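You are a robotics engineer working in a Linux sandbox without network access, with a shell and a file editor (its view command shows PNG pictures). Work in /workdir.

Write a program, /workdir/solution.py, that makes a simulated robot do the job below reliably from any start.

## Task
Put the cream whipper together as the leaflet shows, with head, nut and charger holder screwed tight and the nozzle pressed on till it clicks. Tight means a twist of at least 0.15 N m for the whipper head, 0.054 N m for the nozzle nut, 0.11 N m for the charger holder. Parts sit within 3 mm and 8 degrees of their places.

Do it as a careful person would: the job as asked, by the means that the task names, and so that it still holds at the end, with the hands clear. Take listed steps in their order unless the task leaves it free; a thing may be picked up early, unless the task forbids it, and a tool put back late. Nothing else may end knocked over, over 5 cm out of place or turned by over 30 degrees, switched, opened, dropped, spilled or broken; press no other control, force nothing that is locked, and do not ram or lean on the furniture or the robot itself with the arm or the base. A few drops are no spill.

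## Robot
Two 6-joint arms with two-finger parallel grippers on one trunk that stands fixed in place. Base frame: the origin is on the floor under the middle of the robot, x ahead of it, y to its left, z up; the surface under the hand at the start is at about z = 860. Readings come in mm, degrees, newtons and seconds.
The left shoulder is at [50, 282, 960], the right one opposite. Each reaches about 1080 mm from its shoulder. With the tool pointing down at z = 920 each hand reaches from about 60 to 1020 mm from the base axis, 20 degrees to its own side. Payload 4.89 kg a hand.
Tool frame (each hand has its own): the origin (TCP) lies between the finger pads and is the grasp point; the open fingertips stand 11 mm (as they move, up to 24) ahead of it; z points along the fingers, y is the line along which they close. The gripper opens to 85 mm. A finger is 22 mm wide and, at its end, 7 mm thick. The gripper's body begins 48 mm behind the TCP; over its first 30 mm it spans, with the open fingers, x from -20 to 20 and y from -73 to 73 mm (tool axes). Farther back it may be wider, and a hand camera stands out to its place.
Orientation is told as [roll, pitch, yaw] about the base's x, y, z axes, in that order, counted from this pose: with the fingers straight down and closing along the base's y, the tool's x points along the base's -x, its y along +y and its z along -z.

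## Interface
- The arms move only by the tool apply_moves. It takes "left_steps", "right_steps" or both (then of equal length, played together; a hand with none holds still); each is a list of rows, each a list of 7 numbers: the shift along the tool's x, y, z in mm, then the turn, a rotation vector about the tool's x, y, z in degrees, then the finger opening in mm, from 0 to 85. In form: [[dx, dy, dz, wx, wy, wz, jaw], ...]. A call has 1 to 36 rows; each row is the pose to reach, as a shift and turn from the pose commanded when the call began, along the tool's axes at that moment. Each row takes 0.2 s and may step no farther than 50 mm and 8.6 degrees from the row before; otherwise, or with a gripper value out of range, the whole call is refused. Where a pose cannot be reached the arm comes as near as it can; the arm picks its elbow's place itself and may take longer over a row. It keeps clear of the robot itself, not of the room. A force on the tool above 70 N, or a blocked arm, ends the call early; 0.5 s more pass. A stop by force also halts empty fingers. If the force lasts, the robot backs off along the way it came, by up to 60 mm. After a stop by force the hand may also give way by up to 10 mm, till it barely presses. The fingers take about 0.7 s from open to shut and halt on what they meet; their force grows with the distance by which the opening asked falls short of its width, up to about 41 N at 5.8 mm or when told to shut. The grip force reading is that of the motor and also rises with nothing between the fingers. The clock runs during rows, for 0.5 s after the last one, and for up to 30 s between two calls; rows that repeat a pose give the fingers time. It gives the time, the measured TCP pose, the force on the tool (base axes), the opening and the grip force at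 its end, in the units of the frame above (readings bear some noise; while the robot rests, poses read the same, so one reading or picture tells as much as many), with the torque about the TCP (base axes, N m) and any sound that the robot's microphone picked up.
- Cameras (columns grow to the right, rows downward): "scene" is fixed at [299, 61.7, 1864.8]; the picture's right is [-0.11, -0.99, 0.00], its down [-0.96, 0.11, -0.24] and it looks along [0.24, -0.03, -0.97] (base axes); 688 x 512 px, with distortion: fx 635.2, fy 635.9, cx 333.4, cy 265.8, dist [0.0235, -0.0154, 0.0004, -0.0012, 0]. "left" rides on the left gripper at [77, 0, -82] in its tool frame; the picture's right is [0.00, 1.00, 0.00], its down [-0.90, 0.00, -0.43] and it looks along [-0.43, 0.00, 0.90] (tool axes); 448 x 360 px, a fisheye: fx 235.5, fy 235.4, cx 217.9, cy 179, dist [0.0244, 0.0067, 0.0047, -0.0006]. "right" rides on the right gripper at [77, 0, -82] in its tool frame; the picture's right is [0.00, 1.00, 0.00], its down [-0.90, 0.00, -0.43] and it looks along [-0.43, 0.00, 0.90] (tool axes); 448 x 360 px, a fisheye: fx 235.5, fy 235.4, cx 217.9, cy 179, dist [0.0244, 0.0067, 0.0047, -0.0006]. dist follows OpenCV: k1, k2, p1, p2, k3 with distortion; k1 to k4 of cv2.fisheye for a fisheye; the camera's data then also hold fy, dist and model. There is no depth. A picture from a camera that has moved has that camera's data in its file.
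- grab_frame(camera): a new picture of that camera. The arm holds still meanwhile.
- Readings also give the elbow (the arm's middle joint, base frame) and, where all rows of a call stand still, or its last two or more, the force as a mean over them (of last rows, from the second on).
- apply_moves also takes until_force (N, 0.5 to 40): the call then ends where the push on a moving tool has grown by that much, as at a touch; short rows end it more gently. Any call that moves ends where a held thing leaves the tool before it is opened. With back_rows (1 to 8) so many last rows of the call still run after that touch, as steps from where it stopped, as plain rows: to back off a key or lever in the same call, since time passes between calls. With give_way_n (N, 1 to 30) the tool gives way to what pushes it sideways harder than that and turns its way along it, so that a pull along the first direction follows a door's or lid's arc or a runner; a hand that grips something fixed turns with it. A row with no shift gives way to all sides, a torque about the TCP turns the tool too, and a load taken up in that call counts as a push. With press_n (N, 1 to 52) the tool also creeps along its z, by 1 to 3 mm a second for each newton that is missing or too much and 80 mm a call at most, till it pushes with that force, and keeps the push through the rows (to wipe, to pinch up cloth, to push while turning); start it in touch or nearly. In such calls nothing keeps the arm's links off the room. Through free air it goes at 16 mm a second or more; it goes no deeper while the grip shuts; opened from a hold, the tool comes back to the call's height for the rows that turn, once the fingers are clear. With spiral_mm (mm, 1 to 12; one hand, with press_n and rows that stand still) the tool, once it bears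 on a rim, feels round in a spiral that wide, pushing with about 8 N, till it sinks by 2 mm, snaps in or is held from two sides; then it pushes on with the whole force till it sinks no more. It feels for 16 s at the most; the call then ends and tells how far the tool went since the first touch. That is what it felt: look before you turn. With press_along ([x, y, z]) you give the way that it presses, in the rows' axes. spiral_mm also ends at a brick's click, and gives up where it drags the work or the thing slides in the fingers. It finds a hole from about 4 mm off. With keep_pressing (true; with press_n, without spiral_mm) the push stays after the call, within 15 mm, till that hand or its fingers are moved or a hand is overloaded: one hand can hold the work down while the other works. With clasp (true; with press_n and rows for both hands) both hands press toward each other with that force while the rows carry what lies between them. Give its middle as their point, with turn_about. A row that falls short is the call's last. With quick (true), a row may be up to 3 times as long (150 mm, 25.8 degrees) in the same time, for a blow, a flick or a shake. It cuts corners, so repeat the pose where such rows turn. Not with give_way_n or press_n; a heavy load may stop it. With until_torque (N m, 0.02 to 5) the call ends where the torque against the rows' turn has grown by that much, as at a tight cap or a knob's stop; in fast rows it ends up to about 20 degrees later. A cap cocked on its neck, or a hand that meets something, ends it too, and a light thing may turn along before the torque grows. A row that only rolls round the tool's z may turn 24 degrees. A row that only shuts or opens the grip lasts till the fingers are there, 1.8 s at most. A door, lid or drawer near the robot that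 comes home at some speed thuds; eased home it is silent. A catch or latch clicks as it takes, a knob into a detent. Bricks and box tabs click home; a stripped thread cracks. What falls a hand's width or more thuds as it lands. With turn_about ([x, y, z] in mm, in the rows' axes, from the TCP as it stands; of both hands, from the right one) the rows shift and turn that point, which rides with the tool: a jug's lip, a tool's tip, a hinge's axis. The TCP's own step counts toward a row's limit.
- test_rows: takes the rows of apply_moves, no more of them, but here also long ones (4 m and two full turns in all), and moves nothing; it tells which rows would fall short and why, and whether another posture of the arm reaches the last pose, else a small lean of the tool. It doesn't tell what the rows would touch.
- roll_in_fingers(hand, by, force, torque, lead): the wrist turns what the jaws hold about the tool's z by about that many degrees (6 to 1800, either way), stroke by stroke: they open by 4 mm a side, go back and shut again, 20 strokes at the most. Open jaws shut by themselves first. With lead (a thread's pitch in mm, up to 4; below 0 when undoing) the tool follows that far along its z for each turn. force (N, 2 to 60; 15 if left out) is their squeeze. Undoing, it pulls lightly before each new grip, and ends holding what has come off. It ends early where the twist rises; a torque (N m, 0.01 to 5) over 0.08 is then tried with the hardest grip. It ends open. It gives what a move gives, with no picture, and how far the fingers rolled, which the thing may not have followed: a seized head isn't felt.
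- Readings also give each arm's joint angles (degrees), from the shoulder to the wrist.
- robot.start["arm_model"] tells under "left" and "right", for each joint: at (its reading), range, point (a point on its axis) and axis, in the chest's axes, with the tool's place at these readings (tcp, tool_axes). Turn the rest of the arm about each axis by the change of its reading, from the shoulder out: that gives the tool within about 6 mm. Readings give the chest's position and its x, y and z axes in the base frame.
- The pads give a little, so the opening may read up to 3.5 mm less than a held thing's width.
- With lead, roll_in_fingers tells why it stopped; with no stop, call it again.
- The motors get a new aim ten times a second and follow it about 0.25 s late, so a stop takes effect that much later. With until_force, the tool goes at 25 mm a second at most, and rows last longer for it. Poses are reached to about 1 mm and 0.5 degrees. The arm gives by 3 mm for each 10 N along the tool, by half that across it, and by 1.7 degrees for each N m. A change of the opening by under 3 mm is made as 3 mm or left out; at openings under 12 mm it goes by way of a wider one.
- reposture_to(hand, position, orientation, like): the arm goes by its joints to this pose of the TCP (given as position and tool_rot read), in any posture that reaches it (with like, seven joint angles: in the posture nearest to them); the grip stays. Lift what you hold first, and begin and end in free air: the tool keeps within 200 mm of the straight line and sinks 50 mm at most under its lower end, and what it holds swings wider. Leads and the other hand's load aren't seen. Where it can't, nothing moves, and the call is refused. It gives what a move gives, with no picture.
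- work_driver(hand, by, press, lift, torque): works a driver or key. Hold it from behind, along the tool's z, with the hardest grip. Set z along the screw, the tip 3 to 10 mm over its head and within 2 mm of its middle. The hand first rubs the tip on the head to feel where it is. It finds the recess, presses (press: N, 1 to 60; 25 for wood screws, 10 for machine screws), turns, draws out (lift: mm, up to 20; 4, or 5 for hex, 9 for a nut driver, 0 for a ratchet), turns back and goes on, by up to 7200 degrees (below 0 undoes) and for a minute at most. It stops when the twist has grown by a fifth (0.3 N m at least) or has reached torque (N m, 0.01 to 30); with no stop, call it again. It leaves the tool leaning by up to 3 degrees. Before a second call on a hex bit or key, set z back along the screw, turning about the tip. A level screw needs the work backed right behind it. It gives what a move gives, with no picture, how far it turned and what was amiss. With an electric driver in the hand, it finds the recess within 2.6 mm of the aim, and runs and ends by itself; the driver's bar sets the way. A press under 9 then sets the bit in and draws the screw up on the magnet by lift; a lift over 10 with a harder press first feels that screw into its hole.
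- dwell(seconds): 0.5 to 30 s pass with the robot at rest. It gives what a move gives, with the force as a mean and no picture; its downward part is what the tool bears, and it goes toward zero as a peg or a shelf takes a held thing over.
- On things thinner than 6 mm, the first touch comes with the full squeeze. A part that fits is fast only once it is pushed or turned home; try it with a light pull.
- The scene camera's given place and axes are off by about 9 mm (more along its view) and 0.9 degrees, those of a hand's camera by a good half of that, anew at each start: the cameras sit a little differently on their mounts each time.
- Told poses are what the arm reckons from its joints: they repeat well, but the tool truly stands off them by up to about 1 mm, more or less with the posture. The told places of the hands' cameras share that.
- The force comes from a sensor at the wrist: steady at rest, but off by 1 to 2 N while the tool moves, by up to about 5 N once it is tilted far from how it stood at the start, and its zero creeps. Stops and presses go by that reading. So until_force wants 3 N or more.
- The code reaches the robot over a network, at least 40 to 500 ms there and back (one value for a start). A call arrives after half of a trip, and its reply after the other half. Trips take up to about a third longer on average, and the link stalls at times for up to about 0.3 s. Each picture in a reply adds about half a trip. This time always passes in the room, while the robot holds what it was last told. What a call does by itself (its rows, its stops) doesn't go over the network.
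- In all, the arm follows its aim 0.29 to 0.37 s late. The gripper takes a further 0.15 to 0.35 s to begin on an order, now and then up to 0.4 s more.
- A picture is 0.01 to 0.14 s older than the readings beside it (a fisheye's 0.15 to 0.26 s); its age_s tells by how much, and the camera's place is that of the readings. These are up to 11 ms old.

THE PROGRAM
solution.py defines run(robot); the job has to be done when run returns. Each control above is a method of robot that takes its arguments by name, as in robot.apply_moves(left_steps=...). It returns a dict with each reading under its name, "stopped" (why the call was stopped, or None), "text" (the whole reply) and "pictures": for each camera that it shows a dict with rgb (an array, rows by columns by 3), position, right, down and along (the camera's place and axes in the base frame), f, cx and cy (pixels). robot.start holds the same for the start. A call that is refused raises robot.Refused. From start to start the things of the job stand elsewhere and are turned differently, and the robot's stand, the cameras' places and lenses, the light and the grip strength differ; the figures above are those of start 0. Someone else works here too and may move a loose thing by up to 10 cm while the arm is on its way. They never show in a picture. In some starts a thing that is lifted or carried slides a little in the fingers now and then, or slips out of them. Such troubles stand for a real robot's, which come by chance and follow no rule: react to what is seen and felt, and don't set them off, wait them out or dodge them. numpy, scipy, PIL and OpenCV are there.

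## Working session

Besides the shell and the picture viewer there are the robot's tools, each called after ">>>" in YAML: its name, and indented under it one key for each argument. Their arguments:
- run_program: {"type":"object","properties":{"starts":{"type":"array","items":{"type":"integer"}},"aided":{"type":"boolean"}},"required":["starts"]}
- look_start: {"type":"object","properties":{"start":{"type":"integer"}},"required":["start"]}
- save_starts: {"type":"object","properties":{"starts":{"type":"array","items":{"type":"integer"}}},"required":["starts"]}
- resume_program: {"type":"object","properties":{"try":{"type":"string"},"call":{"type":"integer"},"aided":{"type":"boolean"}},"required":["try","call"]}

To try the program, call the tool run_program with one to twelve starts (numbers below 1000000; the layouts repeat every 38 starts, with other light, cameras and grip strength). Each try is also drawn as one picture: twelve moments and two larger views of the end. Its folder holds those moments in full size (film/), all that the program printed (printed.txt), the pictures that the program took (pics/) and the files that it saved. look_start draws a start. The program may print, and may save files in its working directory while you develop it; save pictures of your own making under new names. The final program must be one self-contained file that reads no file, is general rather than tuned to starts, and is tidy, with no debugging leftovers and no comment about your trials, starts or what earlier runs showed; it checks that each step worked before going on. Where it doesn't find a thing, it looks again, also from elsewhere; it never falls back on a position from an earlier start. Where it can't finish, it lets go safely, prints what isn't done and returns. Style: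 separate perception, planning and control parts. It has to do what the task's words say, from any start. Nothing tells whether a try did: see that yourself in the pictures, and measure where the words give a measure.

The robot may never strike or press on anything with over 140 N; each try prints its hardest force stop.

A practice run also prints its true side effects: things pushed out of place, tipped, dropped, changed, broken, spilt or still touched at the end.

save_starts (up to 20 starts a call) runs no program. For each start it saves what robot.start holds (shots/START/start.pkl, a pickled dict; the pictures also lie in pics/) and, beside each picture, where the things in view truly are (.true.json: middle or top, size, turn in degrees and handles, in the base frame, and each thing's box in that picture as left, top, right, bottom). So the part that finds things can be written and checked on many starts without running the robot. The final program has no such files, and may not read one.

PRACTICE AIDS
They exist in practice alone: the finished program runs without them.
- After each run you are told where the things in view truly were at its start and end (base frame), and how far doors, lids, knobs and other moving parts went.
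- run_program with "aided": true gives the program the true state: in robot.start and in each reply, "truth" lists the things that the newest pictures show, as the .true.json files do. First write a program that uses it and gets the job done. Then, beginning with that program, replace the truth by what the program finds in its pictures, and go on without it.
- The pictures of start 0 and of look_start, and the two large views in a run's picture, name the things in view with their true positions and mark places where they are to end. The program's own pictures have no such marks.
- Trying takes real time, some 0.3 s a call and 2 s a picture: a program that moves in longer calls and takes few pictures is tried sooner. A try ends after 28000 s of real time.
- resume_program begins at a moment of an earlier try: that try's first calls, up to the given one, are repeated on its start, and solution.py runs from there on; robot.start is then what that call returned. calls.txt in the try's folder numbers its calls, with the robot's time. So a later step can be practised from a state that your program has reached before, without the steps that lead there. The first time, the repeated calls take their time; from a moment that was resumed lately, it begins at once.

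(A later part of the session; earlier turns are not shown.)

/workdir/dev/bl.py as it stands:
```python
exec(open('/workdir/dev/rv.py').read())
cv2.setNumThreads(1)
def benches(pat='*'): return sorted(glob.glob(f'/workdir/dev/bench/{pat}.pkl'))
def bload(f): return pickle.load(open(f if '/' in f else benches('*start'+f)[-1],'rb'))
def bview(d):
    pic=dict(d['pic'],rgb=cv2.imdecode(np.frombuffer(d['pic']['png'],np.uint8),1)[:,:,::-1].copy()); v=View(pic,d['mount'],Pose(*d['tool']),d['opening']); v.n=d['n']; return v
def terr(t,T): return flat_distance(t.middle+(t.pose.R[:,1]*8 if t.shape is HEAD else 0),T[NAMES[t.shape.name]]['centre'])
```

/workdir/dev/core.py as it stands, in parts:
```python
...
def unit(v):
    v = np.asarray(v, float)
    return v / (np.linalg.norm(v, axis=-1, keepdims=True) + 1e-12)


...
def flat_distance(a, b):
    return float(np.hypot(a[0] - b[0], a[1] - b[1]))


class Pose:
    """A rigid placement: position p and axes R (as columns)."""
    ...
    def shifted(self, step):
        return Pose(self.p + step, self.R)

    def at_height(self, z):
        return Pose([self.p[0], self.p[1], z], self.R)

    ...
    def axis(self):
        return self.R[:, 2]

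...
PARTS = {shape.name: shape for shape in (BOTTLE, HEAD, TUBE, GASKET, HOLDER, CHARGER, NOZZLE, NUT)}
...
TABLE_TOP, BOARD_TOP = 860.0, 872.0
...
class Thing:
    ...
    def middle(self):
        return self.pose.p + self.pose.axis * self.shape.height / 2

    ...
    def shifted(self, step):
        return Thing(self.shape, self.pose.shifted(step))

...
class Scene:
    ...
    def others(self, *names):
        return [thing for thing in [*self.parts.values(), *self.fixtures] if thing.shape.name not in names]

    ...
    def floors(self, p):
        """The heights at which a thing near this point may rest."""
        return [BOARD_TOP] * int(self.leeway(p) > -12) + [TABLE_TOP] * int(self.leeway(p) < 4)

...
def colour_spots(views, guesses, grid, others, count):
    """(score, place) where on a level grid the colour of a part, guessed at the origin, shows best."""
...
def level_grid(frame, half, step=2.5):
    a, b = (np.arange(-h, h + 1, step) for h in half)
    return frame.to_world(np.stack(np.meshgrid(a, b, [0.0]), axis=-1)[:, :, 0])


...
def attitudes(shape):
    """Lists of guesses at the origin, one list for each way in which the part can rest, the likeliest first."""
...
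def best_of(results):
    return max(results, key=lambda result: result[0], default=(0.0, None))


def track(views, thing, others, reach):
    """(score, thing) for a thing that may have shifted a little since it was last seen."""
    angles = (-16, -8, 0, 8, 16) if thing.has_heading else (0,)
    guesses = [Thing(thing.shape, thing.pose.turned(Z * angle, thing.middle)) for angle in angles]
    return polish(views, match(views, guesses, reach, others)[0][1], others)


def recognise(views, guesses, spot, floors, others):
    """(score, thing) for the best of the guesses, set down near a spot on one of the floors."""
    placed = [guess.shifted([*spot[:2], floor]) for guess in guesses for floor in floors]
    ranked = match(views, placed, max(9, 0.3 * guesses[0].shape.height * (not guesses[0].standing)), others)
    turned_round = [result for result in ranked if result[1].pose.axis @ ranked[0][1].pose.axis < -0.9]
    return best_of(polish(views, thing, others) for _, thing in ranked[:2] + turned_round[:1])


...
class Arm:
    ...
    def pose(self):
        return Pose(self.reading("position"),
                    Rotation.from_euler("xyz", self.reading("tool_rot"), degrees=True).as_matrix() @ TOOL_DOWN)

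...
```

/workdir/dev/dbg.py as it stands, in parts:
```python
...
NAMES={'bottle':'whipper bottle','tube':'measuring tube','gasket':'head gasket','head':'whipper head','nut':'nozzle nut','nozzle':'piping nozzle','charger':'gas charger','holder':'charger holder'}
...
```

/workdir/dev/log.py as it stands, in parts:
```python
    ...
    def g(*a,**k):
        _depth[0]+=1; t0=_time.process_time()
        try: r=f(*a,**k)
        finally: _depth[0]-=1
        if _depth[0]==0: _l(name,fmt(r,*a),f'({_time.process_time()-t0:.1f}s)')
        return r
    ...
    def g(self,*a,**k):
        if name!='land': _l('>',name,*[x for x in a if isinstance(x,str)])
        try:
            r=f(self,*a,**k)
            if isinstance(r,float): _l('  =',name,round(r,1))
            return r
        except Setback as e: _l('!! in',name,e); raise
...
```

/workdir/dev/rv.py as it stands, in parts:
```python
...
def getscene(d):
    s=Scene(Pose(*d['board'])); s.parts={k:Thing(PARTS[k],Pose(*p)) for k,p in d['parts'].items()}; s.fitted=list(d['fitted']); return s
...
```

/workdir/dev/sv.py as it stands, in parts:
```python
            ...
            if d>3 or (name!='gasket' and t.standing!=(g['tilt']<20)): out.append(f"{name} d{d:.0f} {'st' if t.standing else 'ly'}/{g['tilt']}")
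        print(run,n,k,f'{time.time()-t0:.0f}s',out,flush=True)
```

View /tmp/m.png

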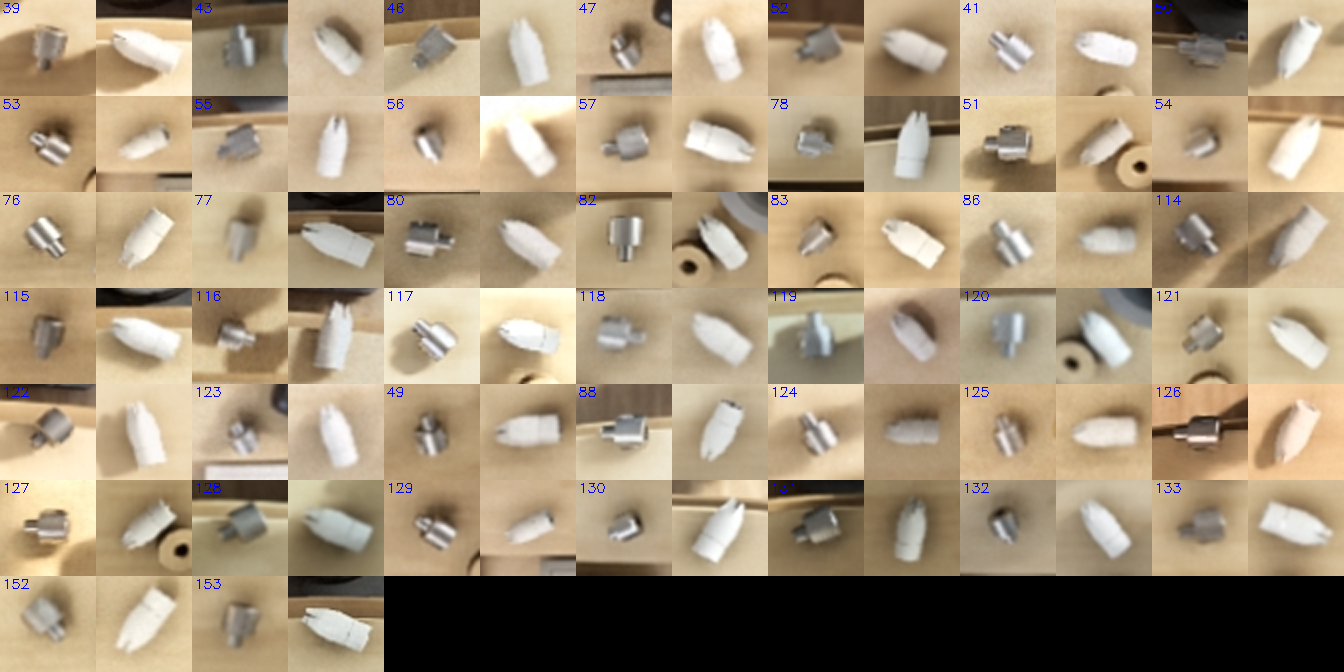

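```bash
cd /workdir && cat > dev/bench.py <<'E'
# python3 dev/bench.py what names [patch.py] : what in s(urvey) c(lose) h(over)
import os; os.environ['OMP_NUM_THREADS']=os.environ['OPENBLAS_NUM_THREADS']='1'
exec(open('/workdir/dev/bl.py').read())
import multiprocessing as mp
what,names=sys.argv[1],sys.argv[2].split(',')
for f in sys.argv[3:]: exec(open(f).read())
def scene_after(B,n):
    d=next((d for d in B['V'].values() if d['n']>n),B['V'][n]); s=getscene(d); T=B['V'][n]['truth']; s.fitted=list(B['V'][n]['fitted'])
    for k in list(s.parts):
        if k not in s.fitted and NAMES[k] in T and terr(s.parts[k],T)>15: del s.parts[k]
    return s,T
def work(f):
    B=bload(f); V=B['V']; tag=B['run'].split('start')[1]; out=[]
    if 's' in what:
        for ns in B['surveys'][:13 if tag=='127' else 3]:
            s,T=scene_after(B,ns[-1]); vs=None
            for name in names:
                if name in s.fitted or NAMES[name] not in T or not 850<T[NAMES[name]]['centre'][2]<930: continue
                if flat_distance(V[ns[0]]['truth'].get(NAMES[name],T[NAMES[name]])['centre'],T[NAMES[name]]['centre'])>4: continue
                vs=vs or [bview(V[n]) for n in ns[:6]]
                order=list(PARTS); known=s.fixtures+[t for k,t in s.parts.items() if k in s.fitted or order.index(k)<order.index(name)]
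                r=candidates(vs,attitudes(PARTS[name]),s,known)
                out.append(('s',name,f'{tag}:{ns[-1]}',max([x for x,t in r if terr(t,T)<9],default=0),max([x for x,t in r if terr(t,T)>=20],default=0)))
    if 'c' in what:
        for ns,name in B['close']:
            d=V[ns[-1]]; s=getscene(d); T=d['truth']
            if name not in names or flat_distance(V[ns[0]]['truth'][NAMES[name]]['centre'],T[NAMES[name]]['centre'])>1.5: continue
            vs=[bview(V[n]) for n in ns]; th=s.parts[name]; g=T[NAMES[name]]
            r=[recognise(vs,gs,th.middle,s.floors(th.middle),s.others(name)) for gs in attitudes(th.shape)]
            if terr(th,T)>30: out.append(('absent',name,f'{tag}:{ns[-1]}',0,max(x for x,t in r))); continue
            if terr(th,T)>10: continue
            ok=lambda t: name=='gasket' and abs(t.middle[2]-g['centre'][2])<5 or name!='gasket' and abs(np.degrees(np.arccos(t.pose.axis[2].clip(-1,1)))-g['tilt'])<30
            x,t=best_of(z for z in r if ok(z[1]))
            out.append(('c',name,f'{tag}:{ns[-1]}',x,max([x for x,t in r if not ok(t)],default=0),terr(t,T) if t else 99))
    if 'h' in what:
        for ns,name in B['hover']:
            d=V[ns[0]]; s=getscene(d); T=d['truth']
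            if name in names and name in s.parts and terr(s.parts[name],T)<3:
                v=bview(d); x,t=track([v],s.parts[name],s.others(name),6)
                out.append(('h',name,f'{tag}:{ns[-1]}',x,track([v],s.parts[name].shifted(unit(v.tool.R[:,0]*[1,1,0])*(30+PARTS[name].height)),s.others(name),6)[0],terr(t,T)))
    return out
t0=time.time()
with mp.Pool(2) as p: R=sum(p.map(work,benches(os.environ.get('PAT','*')),1),[])
pickle.dump(R,open('/tmp/benchR.pkl','wb'))
for k in sorted({r[:2] for r in R}):
    r=[x for x in R if x[:2]==k]; a=np.array([x[3:] for x in r]); m=a[:,0]-a[:,1]
    print(*k,len(r),'true',np.percentile(a[:,0],[0,5,25,50]),'false',np.percentile(a[:,1],[50,95,100]),'wrong',int((m<0).sum()),*(['err',np.percentile(a[:,2],[50,95,100])] if a.shape[1]>2 else []),' '.join(f'{r[i][2]}={a[i,0]:.2f}/{a[i,1]:.2f}' for i in np.argsort(m)[:5]))
print(f'{time.time()-t0:.0f}s')
E
cat > /tmp/p0.py <<'E'
def candidates(views, ways, scene, others, height=None):
    grid = level_grid((scene.board @ Pose([-20, 0, 0])).at_height(height or BOARD_TOP), (175, 450))
    results = []
    for guesses in ways:
        found = colour_spots(views, guesses, grid, others, 4)
        for shown, spot in found:
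            if shown > 0.3 * found[0][0]:
                score, thing = recognise(views, guesses, spot, [height] if height else scene.floors(spot), others)
                results.append((score + 0.3 * shown, thing))
    return results
E
python3 dev/bench.py sch nut,nozzle /tmp/p0.py
```

```text
absent nozzle 1 true [0. 0. 0. 0.] false [0.1 0.1 0.1] wrong 1 56:362=0.00/0.10
absent nut 8 true [0. 0. 0. 0.] false [0.12 0.19 0.2 ] wrong 8 78:278=0.00/0.20 127:174=0.00/0.16 127:262=0.00/0.15 127:423=0.00/0.15 122:176=0.00/0.08
c nozzle 105 true [0.32 0.47 0.56 0.63] false [0.28 0.4  0.53] wrong 0 err [0.57 1.18 1.55] 56:403=0.36/0.24 83:552=0.32/0.16 82:496=0.70/0.53 56:383=0.63/0.45 51:512=0.46/0.25
c nut 117 true [0.38 0.42 0.49 0.53] false [0.36 0.46 0.49] wrong 1 err [0.59 1.3  2.25] 86:260=0.45/0.48 129:214=0.50/0.46 53:163=0.45/0.40 57:211=0.51/0.46 86:272=0.55/0.49
h nozzle 105 true [0.26 0.4  0.48 0.56] false [0.03 0.18 0.26] wrong 0 err [0.64 1.44 2.6 ] 56:406=0.40/0.22 51:494=0.40/0.20 83:575=0.26/0.02 88:432=0.52/0.26 43:319=0.37/0.09
h nut 115 true [0.14 0.35 0.45 0.51] false [0.02 0.14 0.3 ] wrong 0 err [0.73 1.66 9.61] 127:332=0.14/0.14 56:213=0.33/0.30 39:208=0.29/0.13 47:248=0.33/0.15 39:230=0.34/0.11
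s nozzle 96 true [0.   0.59 0.68 0.78] false [0.39 0.57 0.62] wrong 2 78:268=0.00/0.43 39:263=0.27/0.33 124:29=0.66/0.53 78:111=0.47/0.31 152:29=0.79/0.60
s nut 89 true [0.   0.   0.52 0.61] false [0.22 0.4  0.43] wrong 9 127:166=0.00/0.41 127:388=0.00/0.41 127:371=0.00/0.40 127:252=0.00/0.38 127:413=0.00/0.36
224s
```

```bash
cd /workdir && wc -l src/*.py && cat src/c_find.py
```

```text
  460 src/a_shapes.py
  154 src/b_view.py
  269 src/c_find.py
   65 src/d_kin.py
  465 src/e_plan.py
  139 src/f_arm.py
  528 src/g_job.py
 2080 total


FAINTLY_SEEN, SEEN, CLEARLY_SEEN = 0.2, 0.3, 0.45


def ramp(values, low, high):
    return np.clip((values - low) / (high - low), 0, 1)


def colour_maps(rgb):
    """For each colour, how much each pixel looks like it and unlike the wood, from 0 to 1."""
    red, green, blue = cv2.split(np.log(cv2.GaussianBlur(rgb.astype(np.float32), (0, 0), 0.8) + 12))
    warm, lime, light = red - blue, 2 * green - red - blue, (red + green + blue) / 3
    wood = (warm > 0.12) & (lime > 0) & (light > np.median(light)) | (light == light.max())
    pale = 1 - warm / max(np.median(warm[wood]), 0.12)
    lime, light = lime - np.median(lime[wood]), light - np.median(light[wood])
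    return {"red": ramp(-lime, 0.15, 0.45),
            "gold": ramp(lime, 0.06, 0.22),
            "black": ramp(pale, -0.3, 0.3) * ramp(-light, 0.4, 0.9),
            "white": ramp(pale, 0.1, 0.85) * ramp(light, -0.5, 0.0) * ramp(-lime, -0.02, 0.07),
            "steel": ramp(pale, 0.0, 0.7) * ramp(light, -1.2, -0.6) * ramp(-lime, -0.02, 0.07)}


def edge_field(tones):
    """Each pixel's edge direction as a doubled angle, about 1 long where the edge is clear."""
    dx, dy = (cv2.Sobel(tones, cv2.CV_32F, *order, scale=1 / 8) for order in ((1, 0), (0, 1)))
    xx, yy, xy = (dx * dx).sum(axis=2), (dy * dy).sum(axis=2), (dx * dy).sum(axis=2)
    return cv2.merge([xx - yy, 2 * xy]) / (xx + yy + 36)[..., None]


def sample(image, pixels):
    return cv2.remap(image, pixels.astype(np.float32), None, cv2.INTER_LINEAR, borderMode=cv2.BORDER_REPLICATE)


def halo(pixels, width=3.0, count=32):
    """Pixels round the hull of the given ones, and for each the nearest given one."""
    hull = cv2.convexHull(pixels.astype(np.float32))[:, 0]
    hull = np.vstack([hull, hull[:1]])
    way = np.concatenate([[0], np.cumsum(np.linalg.norm(np.diff(hull, axis=0), axis=1))])
    ring = np.column_stack([np.interp(np.linspace(0, way[-1], count, endpoint=False), way, c) for c in hull.T])
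    out = unit(np.roll(ring, -1, axis=0) - np.roll(ring, 1, axis=0))[:, ::-1] * [1, -1]
    return ring + width * out, np.linalg.norm(ring[:, None] - pixels, axis=2).argmin(axis=1)


def evidence(view, thing, shifts, others):
    """How well the thing, moved by each shift, agrees with the view, and how much the view counts."""
    points, pixels, normals = view.outline(thing, others)
    face = thing.face[view.sees(thing.face, others)]
    if len(points) < 10 or len(face) < 12:
        return 0.0, 0.0

    def moved(points, pixels):
        rates = np.stack([view.project(points + axis) - view.project(points) for axis in (X, Y, Z)])
        return pixels + np.tensordot(shifts, rates, 1)

    doubled = np.column_stack([normals[:, 0] ** 2 - normals[:, 1] ** 2, 2 * normals[:, 0] * normals[:, 1]])
    lines = (sample(view.edge_field, moved(points, pixels)) * doubled).sum(axis=2).mean(axis=1)
    weight = (len(face) / len(thing.shape.face)) ** 2 / view.pixel_size(thing.middle) ** 2
    if thing.shape.colour == "wood":
        return lines, weight
    colour, (around, nearest) = view.colours[thing.shape.colour], halo(pixels)
    inside = sample(colour, moved(face, view.project(face))).mean(axis=1)
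    outside = sample(colour, moved(points[nearest], around)).mean(axis=1)
    return 0.65 * lines + 0.35 * (inside - outside) / (1.2 - outside), weight


def match(views, things, reach, others=(), plane=(X, Y)):
    """Slides each guess over a plane; returns (score, thing) for each, the best first."""
    step = max(0.7, 1.4 * min(view.pixel_size(things[0].middle) for view in views))
    ticks = step * np.arange(-np.ceil(reach / step), np.ceil(reach / step) + 1)
    shifts = np.array(list(itertools.product(ticks, repeat=len(plane)))) @ np.array(plane)
    results = []
    for thing in things:
        found = [evidence(view, thing, shifts, others) for view in views]
        scores = sum(score * weight for score, weight in found) / (sum(weight for _, weight in found) + 0.1)
        results.append((float(np.max(scores)), thing.shifted(shifts[np.argmax(scores)])))
    return sorted(results, key=lambda result: -result[0])


def colour_spots(views, guesses, grid, others, count):
    """(score, place) where on a level grid the colour of a part, guessed at the origin, shows best."""
    cell = np.linalg.norm(grid[0, 1] - grid[0, 0])
    face = np.vstack([guess.face for guess in guesses])
    points, total, weights = grid + Z * face[:, 2].mean(), 0.0, 0.0
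    for view in views:
        pixels = view.project(points)
        weight = sample(view.free_pixels(others), pixels) * view.in_picture(pixels)
        weight *= (view.focal[0] / np.linalg.norm(points - view.camera.p, axis=2)) ** 2
        total += weight * np.log(sample(view.colours[guesses[0].shape.colour], pixels) + 0.1)
        weights += weight
    shown = np.exp((total + 0.05 * np.log(0.1)) / (weights + 0.05)).astype(np.float32) - 0.1
    radii = np.hypot(face[:, 0], face[:, 1]) / cell
    size = 2 * int(max(radii.max(), guesses[0].shape.radius / cell)) + 5
    offsets = np.mgrid[-size:size + 1, -size:size + 1]
    rings = np.hypot(*offsets)
    kernel = (np.exp(-(rings[..., None] - radii) ** 2) / (radii + 1)).sum(axis=2)
    strokes = [(np.abs(np.tensordot(heading(angle)[:2], offsets, 1)) < 0.6) & (rings < 0.7 * size)
               for angle in range(0, 180, 15)]
    ground = np.max([cv2.morphologyEx(shown, cv2.MORPH_OPEN, stroke.astype(np.uint8)) for stroke in strokes], axis=0)
    score = cv2.filter2D((shown - ground) / (1.2 - ground), -1, kernel / kernel.sum())
    peaks = (score == cv2.dilate(score, np.ones((size // 2,) * 2, np.uint8))) & (score > 0.02)
    return sorted(zip(score[peaks], grid[peaks]), key=lambda spot: -spot[0])[:count]


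def level_grid(frame, half, step=2.5):
    a, b = (np.arange(-h, h + 1, step) for h in half)
    return frame.to_world(np.stack(np.meshgrid(a, b, [0.0]), axis=-1)[:, :, 0])


def find_board(views):
    """The board's pose, told by the gasket on its post and by the board's edges, or None."""
    grid = level_grid(Pose([520, 0, BOARD_TOP + POST.height]), (320, 560))
    results = [(0.9, None)]
    for view in views:
        for _, spot in colour_spots([view], [Thing(GASKET, Pose())], grid, (), 3):
            score, gasket = match([view], [Thing(GASKET, Pose(spot))], 8)[0]
            if score > SEEN:
                boards = [Thing(BOARD, upright(gasket.pose.at_height(BOARD_TOP).p, yaw) @ Pose(-POST_AT))
                          for yaw in np.arange(-30, 30.1, 0.75)]
                lines, board = match(views, boards, 8)[0]
                results.append((score + 2 * lines, board.pose))
    return best_of(results)[1]


def attitudes(shape):
    """Lists of guesses at the origin, one list for each way in which the part can rest, the likeliest first."""
    standing = [Thing(shape, upright([0, 0, 0], yaw)) for yaw in range(0, 360, 15 if shape.name == "head" else 360)]
    yield standing
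    if shape is GASKET:
        yield [standing[0].shifted(Z * POST.height)]
    if shape.name in ROLLING:
        yield [lying(shape, np.zeros(3), azimuth) for azimuth in range(0, 360, 12)]
    if shape.name in FLAT_TOPPED:
        yield [Thing(shape, along(Z * shape.skin[:, 2].max(), -Z))]


def polish(views, thing, others):
    """(score, thing) of the best fit of a thing that is known to within about 2 mm."""
    if thing.shape is HEAD and not thing.standing:
        thing = match(views, [thing.spun(angle) for angle in range(0, 360, 10)], 0, others)[0][1]
    freedoms = [slide(X, 4), slide(Y, 4), slide(Z, 0.3)] + [swing(Z, 8)] * thing.has_heading
    (fit,), _, _ = refine(views, [thing], freedoms, others, spans=(3, 2, 1.5, 1.5))
    return match(views, [fit], 0, others)[0][0], Thing(thing.shape, fit.pose.at_height(thing.pose.p[2]))


def best_of(results):
    return max(results, key=lambda result: result[0], default=(0.0, None))


def track(views, thing, others, reach):
    """(score, thing) for a thing that may have shifted a little since it was last seen."""
    angles = (-16, -8, 0, 8, 16) if thing.has_heading else (0,)
    guesses = [Thing(thing.shape, thing.pose.turned(Z * angle, thing.middle)) for angle in angles]
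    return polish(views, match(views, guesses, reach, others)[0][1], others)


def recognise(views, guesses, spot, floors, others):
    """(score, thing) for the best of the guesses, set down near a spot on one of the floors."""
    placed = [guess.shifted([*spot[:2], floor]) for guess in guesses for floor in floors]
    ranked = match(views, placed, max(9, 0.3 * guesses[0].shape.height * (not guesses[0].standing)), others)
    turned_round = [result for result in ranked if result[1].pose.axis @ ranked[0][1].pose.axis < -0.9]
    return best_of(polish(views, thing, others) for _, thing in ranked[:2] + turned_round[:1])


def search(views, ways, scene, others, height=None):
    """(score, thing) for a part resting in one of these ways anywhere on and round the board, or at that height."""
    grid = level_grid((scene.board @ Pose([-20, 0, 0])).at_height(height or BOARD_TOP), (175, 450))
    results = []
    for guesses in ways:
        found = colour_spots(views, guesses, grid, others, 4)
        for shown, spot in found:
            if shown > 0.3 * found[0][0]:
                score, thing = recognise(views, guesses, spot, [height] if height else scene.floors(spot), others)
                results.append((score + 0.3 * shown, thing))
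    return best_of(results)


def find_fixtures(views, scene):
    """The post, told by the gasket while that lies on it, and the wooden ring."""
    post, ring = scene.fixtures
    gasket = scene.parts.get("gasket", post)
    if flat_distance(gasket.pose.p, post.pose.p) < 25:
        post = Thing(POST, gasket.pose.at_height(BOARD_TOP))
    score, seen = track(views, ring, scene.others("ring"), 18)
    return [post, seen if score > SEEN else ring]


def find_bottle(views, scene):
    """(score, thing) for the bare bottle anywhere on the board; it has no colour of its own, only its outline."""
    guesses = [Thing(BOTTLE, upright(spot)) for spot in level_grid(scene.board, (100, 380), 40).reshape(-1, 3)]
    return best_of(track(views, guess, [], 6) for _, guess in match(views, guesses, 20)[:3])


def find_whipper(views, scene):
    """(score, thing) for the part that marks the whipper, wherever that now stands."""
    landmark, covers = scene.landmark, scene.on_landmark
    score, seen = track(views, landmark, covers, 6)
    if score >= CLEARLY_SEEN:
        return score, seen
    if landmark.shape is BOTTLE:
        _, far = find_bottle(views, scene)
    else:
        _, far = search(views, [next(attitudes(joined(landmark, covers)))], scene, [], landmark.pose.p[2])
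    better, far = (0.0, None) if far is None else polish(views, far, [])
    return (better, Thing(landmark.shape, far.pose)) if better > max(score, SEEN) + 0.05 else (score, seen)


def gauge(views, thing, others, rise):
    """(score, thing) for a part near its seat that may sit too high, off centre or askew."""
    guesses = [thing.shifted(Z * height) for height in np.arange(0, rise, 1.5)]
    freedoms = [slide(X, 3), slide(Y, 3), slide(Z, 3), swing(X, 2), swing(Y, 2)]
    fits = [refine(views, [guess], freedoms + [swing(Z, 8)] * (thing.shape is HEAD), others)[0][0]
            for _, guess in match(views, guesses, 3, others)[:2]]
    return match(views, fits, 0, others)[0]


def find_held_ring(view, load):
    """The gasket in the tool's frame: as it was taken, unless the view shows that it has slid or drooped."""
    ring, (sideways, closing, _) = load.carried_by(view.tool), view.tool.R.T
    pinch = ring.middle + closing * GRIPS["gasket"].off_centre
    guesses = [Thing(GASKET, ring.pose.turned(sideways * droop, pinch).turned(closing * twist, pinch))
               for droop in range(-80, 1, 8) for twist in range(-32, 33, 8)]
    freedoms = [slide(X, 3), slide(Y, 3), swing(X, 3), swing(Y, 3)]
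    fits = [refine([view], [guess], freedoms)[0][0] for _, guess in match([view], guesses, 12)[:3]]
    score, seen = match([view], fits, 0)[0]
    slid = np.linalg.norm(seen.middle - ring.middle) > 1.5 or seen.pose.axis @ ring.pose.axis < np.cos(np.radians(6))
    return seen.seen_from(view.tool) if slid and score > SEEN else load


def find_newest(views, scene):
    """The part fitted last as the views show it, or None if they rather show the whipper without it."""
    *earlier, previous, newest = (scene.parts[name] for name in scene.fitted)
    name = newest.shape.name
    around = [thing for thing in earlier + [previous] if thing.shape.name not in COVERED_BY.get(name, ())]
    score, seen = gauge(views, newest, around, min(SEATS[name].entry, 14))
    stacked = flat_distance(newest.pose.p, previous.pose.p) < 10
    return seen if score > max(SEEN, track(views, previous, earlier, 3)[0] - 0.08 if stacked else 0) else None


def calibrate(views, bottle):
    """Finds how a hand's camera truly sits from views of the bottle's mouth all round.

    Returns that mount, the bottle, and the share of the mouth's outline that lies on edges.
    """
    mouth = Thing(MOUTH, bottle.pose.shifted(Z * BOTTLE.height))
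    fits = [[match([view], [mouth.shifted(unit(view.camera.p - mouth.middle) * nearer)], 26)[0] for view in views]
            for nearer in range(-24, 25, 4)]
    best = max(fits, key=lambda fit: sum(score for score, _ in fit))
    seen = [view.camera.to_local(thing.pose.p) for view, (_, thing) in zip(views, best)]

    def misses(values):
        for view in views:
            view.set_mount(values[:6])
        true = mouth.pose.p + [*values[6:], 0]
        return np.concatenate([view.camera.to_local(true) - point for view, point in zip(views, seen)]
                              + [values[:6] / MOUNT_DOUBT / 2])

    values = least_squares(misses, np.zeros(8), loss="soft_l1").x
    (mouth,), (share,), mount = refine(views, [mouth.shifted([*values[6:], 0])], [slide(X, 5), slide(Y, 5)],
                                       spans=(3, 2, 2, 1.5, 1.5), mount=values[:6])
    return mount, Thing(BOTTLE, mouth.pose.at_height(BOARD_TOP)), share


def adjust_mount(views, mount, scene):
    """Refines a mount, its lean above all, on the round parts that show sharp edges."""
    things = [Thing(MOUTH, scene.parts["bottle"].pose.shifted(Z * BOTTLE.height))]
    things += [scene.parts[name] for name in ("gasket", "tube") if name in scene.parts]
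    others = [scene.parts[name] for name in ("head", "holder", "charger") if name in scene.parts]
    return refine(views, things, [slide(X, 5), slide(Y, 5)], others, mount=mount)[2]
```

```bash
cd /workdir && cat dev/bench.py dev/bl.py; cat /tmp/p0.py; ls /tmp/p*.py
```

```text
# python3 dev/bench.py what names [patch.py] : what in s(urvey) c(lose) h(over)
import os; os.environ['OMP_NUM_THREADS']=os.environ['OPENBLAS_NUM_THREADS']='1'
exec(open('/workdir/dev/bl.py').read())
import multiprocessing as mp
what,names=sys.argv[1],sys.argv[2].split(',')
for f in sys.argv[3:]: exec(open(f).read())
def scene_after(B,n):
    d=next((d for d in B['V'].values() if d['n']>n),B['V'][n]); s=getscene(d); T=B['V'][n]['truth']; s.fitted=list(B['V'][n]['fitted'])
    for k in list(s.parts):
        if k not in s.fitted and NAMES[k] in T and terr(s.parts[k],T)>15: del s.parts[k]
    return s,T
def work(f):
    B=bload(f); V=B['V']; tag=B['run'].split('start')[1]; out=[]
    if 's' in what:
        for ns in B['surveys'][:13 if tag=='127' else 3]:
            s,T=scene_after(B,ns[-1]); vs=None
            for name in names:
                if name in s.fitted or NAMES[name] not in T or not 850<T[NAMES[name]]['centre'][2]<930: continue
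                if flat_distance(V[ns[0]]['truth'].get(NAMES[name],T[NAMES[name]])['centre'],T[NAMES[name]]['centre'])>4: continue
                vs=vs or [bview(V[n]) for n in ns[:6]]
                order=list(PARTS); known=s.fixtures+[t for k,t in s.parts.items() if k in s.fitted or order.index(k)<order.index(name)]
                r=candidates(vs,attitudes(PARTS[name]),s,known)
                out.append(('s',name,f'{tag}:{ns[-1]}',max([x for x,t in r if terr(t,T)<9],default=0),max([x for x,t in r if terr(t,T)>=20],default=0)))
    if 'c' in what:
        for ns,name in B['close']:
            d=V[ns[-1]]; s=getscene(d); T=d['truth']
            if name not in names or flat_distance(V[ns[0]]['truth'][NAMES[name]]['centre'],T[NAMES[name]]['centre'])>1.5: continue
            vs=[bview(V[n]) for n in ns]; th=s.parts[name]; g=T[NAMES[name]]
            r=[recognise(vs,gs,th.middle,s.floors(th.middle),s.others(name)) for gs in attitudes(th.shape)]
            if terr(th,T)>30: out.append(('absent',name,f'{tag}:{ns[-1]}',0,max(x for x,t in r))); continue
            if terr(th,T)>10: continue
            ok=lambda t: name=='gasket' and abs(t.middle[2]-g['centre'][2])<5 or name!='gasket' and abs(np.degrees(np.arccos(t.pose.axis[2].clip(-1,1)))-g['tilt'])<30
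            x,t=best_of(z for z in r if ok(z[1]))
            out.append(('c',name,f'{tag}:{ns[-1]}',x,max([x for x,t in r if not ok(t)],default=0),terr(t,T) if t else 99))
    if 'h' in what:
        for ns,name in B['hover']:
            d=V[ns[0]]; s=getscene(d); T=d['truth']
            if name in names and name in s.parts and terr(s.parts[name],T)<3:
                v=bview(d); x,t=track([v],s.parts[name],s.others(name),6)
                out.append(('h',name,f'{tag}:{ns[-1]}',x,track([v],s.parts[name].shifted(unit(v.tool.R[:,0]*[1,1,0])*(30+PARTS[name].height)),s.others(name),6)[0],terr(t,T)))
    return out
t0=time.time()
with mp.Pool(2) as p: R=sum(p.map(work,benches(os.environ.get('PAT','*')),1),[])
pickle.dump(R,open('/tmp/benchR.pkl','wb'))
for k in sorted({r[:2] for r in R}):
    r=[x for x in R if x[:2]==k]; a=np.array([x[3:] for x in r]); m=a[:,0]-a[:,1]
    print(*k,len(r),'true',np.percentile(a[:,0],[0,5,25,50]),'false',np.percentile(a[:,1],[50,95,100]),'wrong',int((m<0).sum()),*(['err',np.percentile(a[:,2],[50,95,100])] if a.shape[1]>2 else []),' '.join(f'{r[i][2]}={a[i,0]:.2f}/{a[i,1]:.2f}' for i in np.argsort(m)[:5]))
print(f'{time.time()-t0:.0f}s')
exec(open('/workdir/dev/rv.py').read())
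cv2.setNumThreads(1)
def benches(pat='*'): return sorted(glob.glob(f'/workdir/dev/bench/{pat}.pkl'))
def bload(f): return pickle.load(open(f if '/' in f else benches('*start'+f)[-1],'rb'))
def bview(d):
    pic=dict(d['pic'],rgb=cv2.imdecode(np.frombuffer(d['pic']['png'],np.uint8),1)[:,:,::-1].copy()); v=View(pic,d['mount'],Pose(*d['tool']),d['opening']); v.n=d['n']; return v
def terr(t,T): return flat_distance(t.middle+(t.pose.R[:,1]*8 if t.shape is HEAD else 0),T[NAMES[t.shape.name]]['centre'])
def candidates(views, ways, scene, others, height=None):
    grid = level_grid((scene.board @ Pose([-20, 0, 0])).at_height(height or BOARD_TOP), (175, 450))
    results = []
    for guesses in ways:
        found = colour_spots(views, guesses, grid, others, 4)
        for shown, spot in found:
            if shown > 0.3 * found[0][0]:
                score, thing = recognise(views, guesses, spot, [height] if height else scene.floors(spot), others)
                results.append((score + 0.3 * shown, thing))
    return results
/tmp/p0.py
/tmp/pt.py
```

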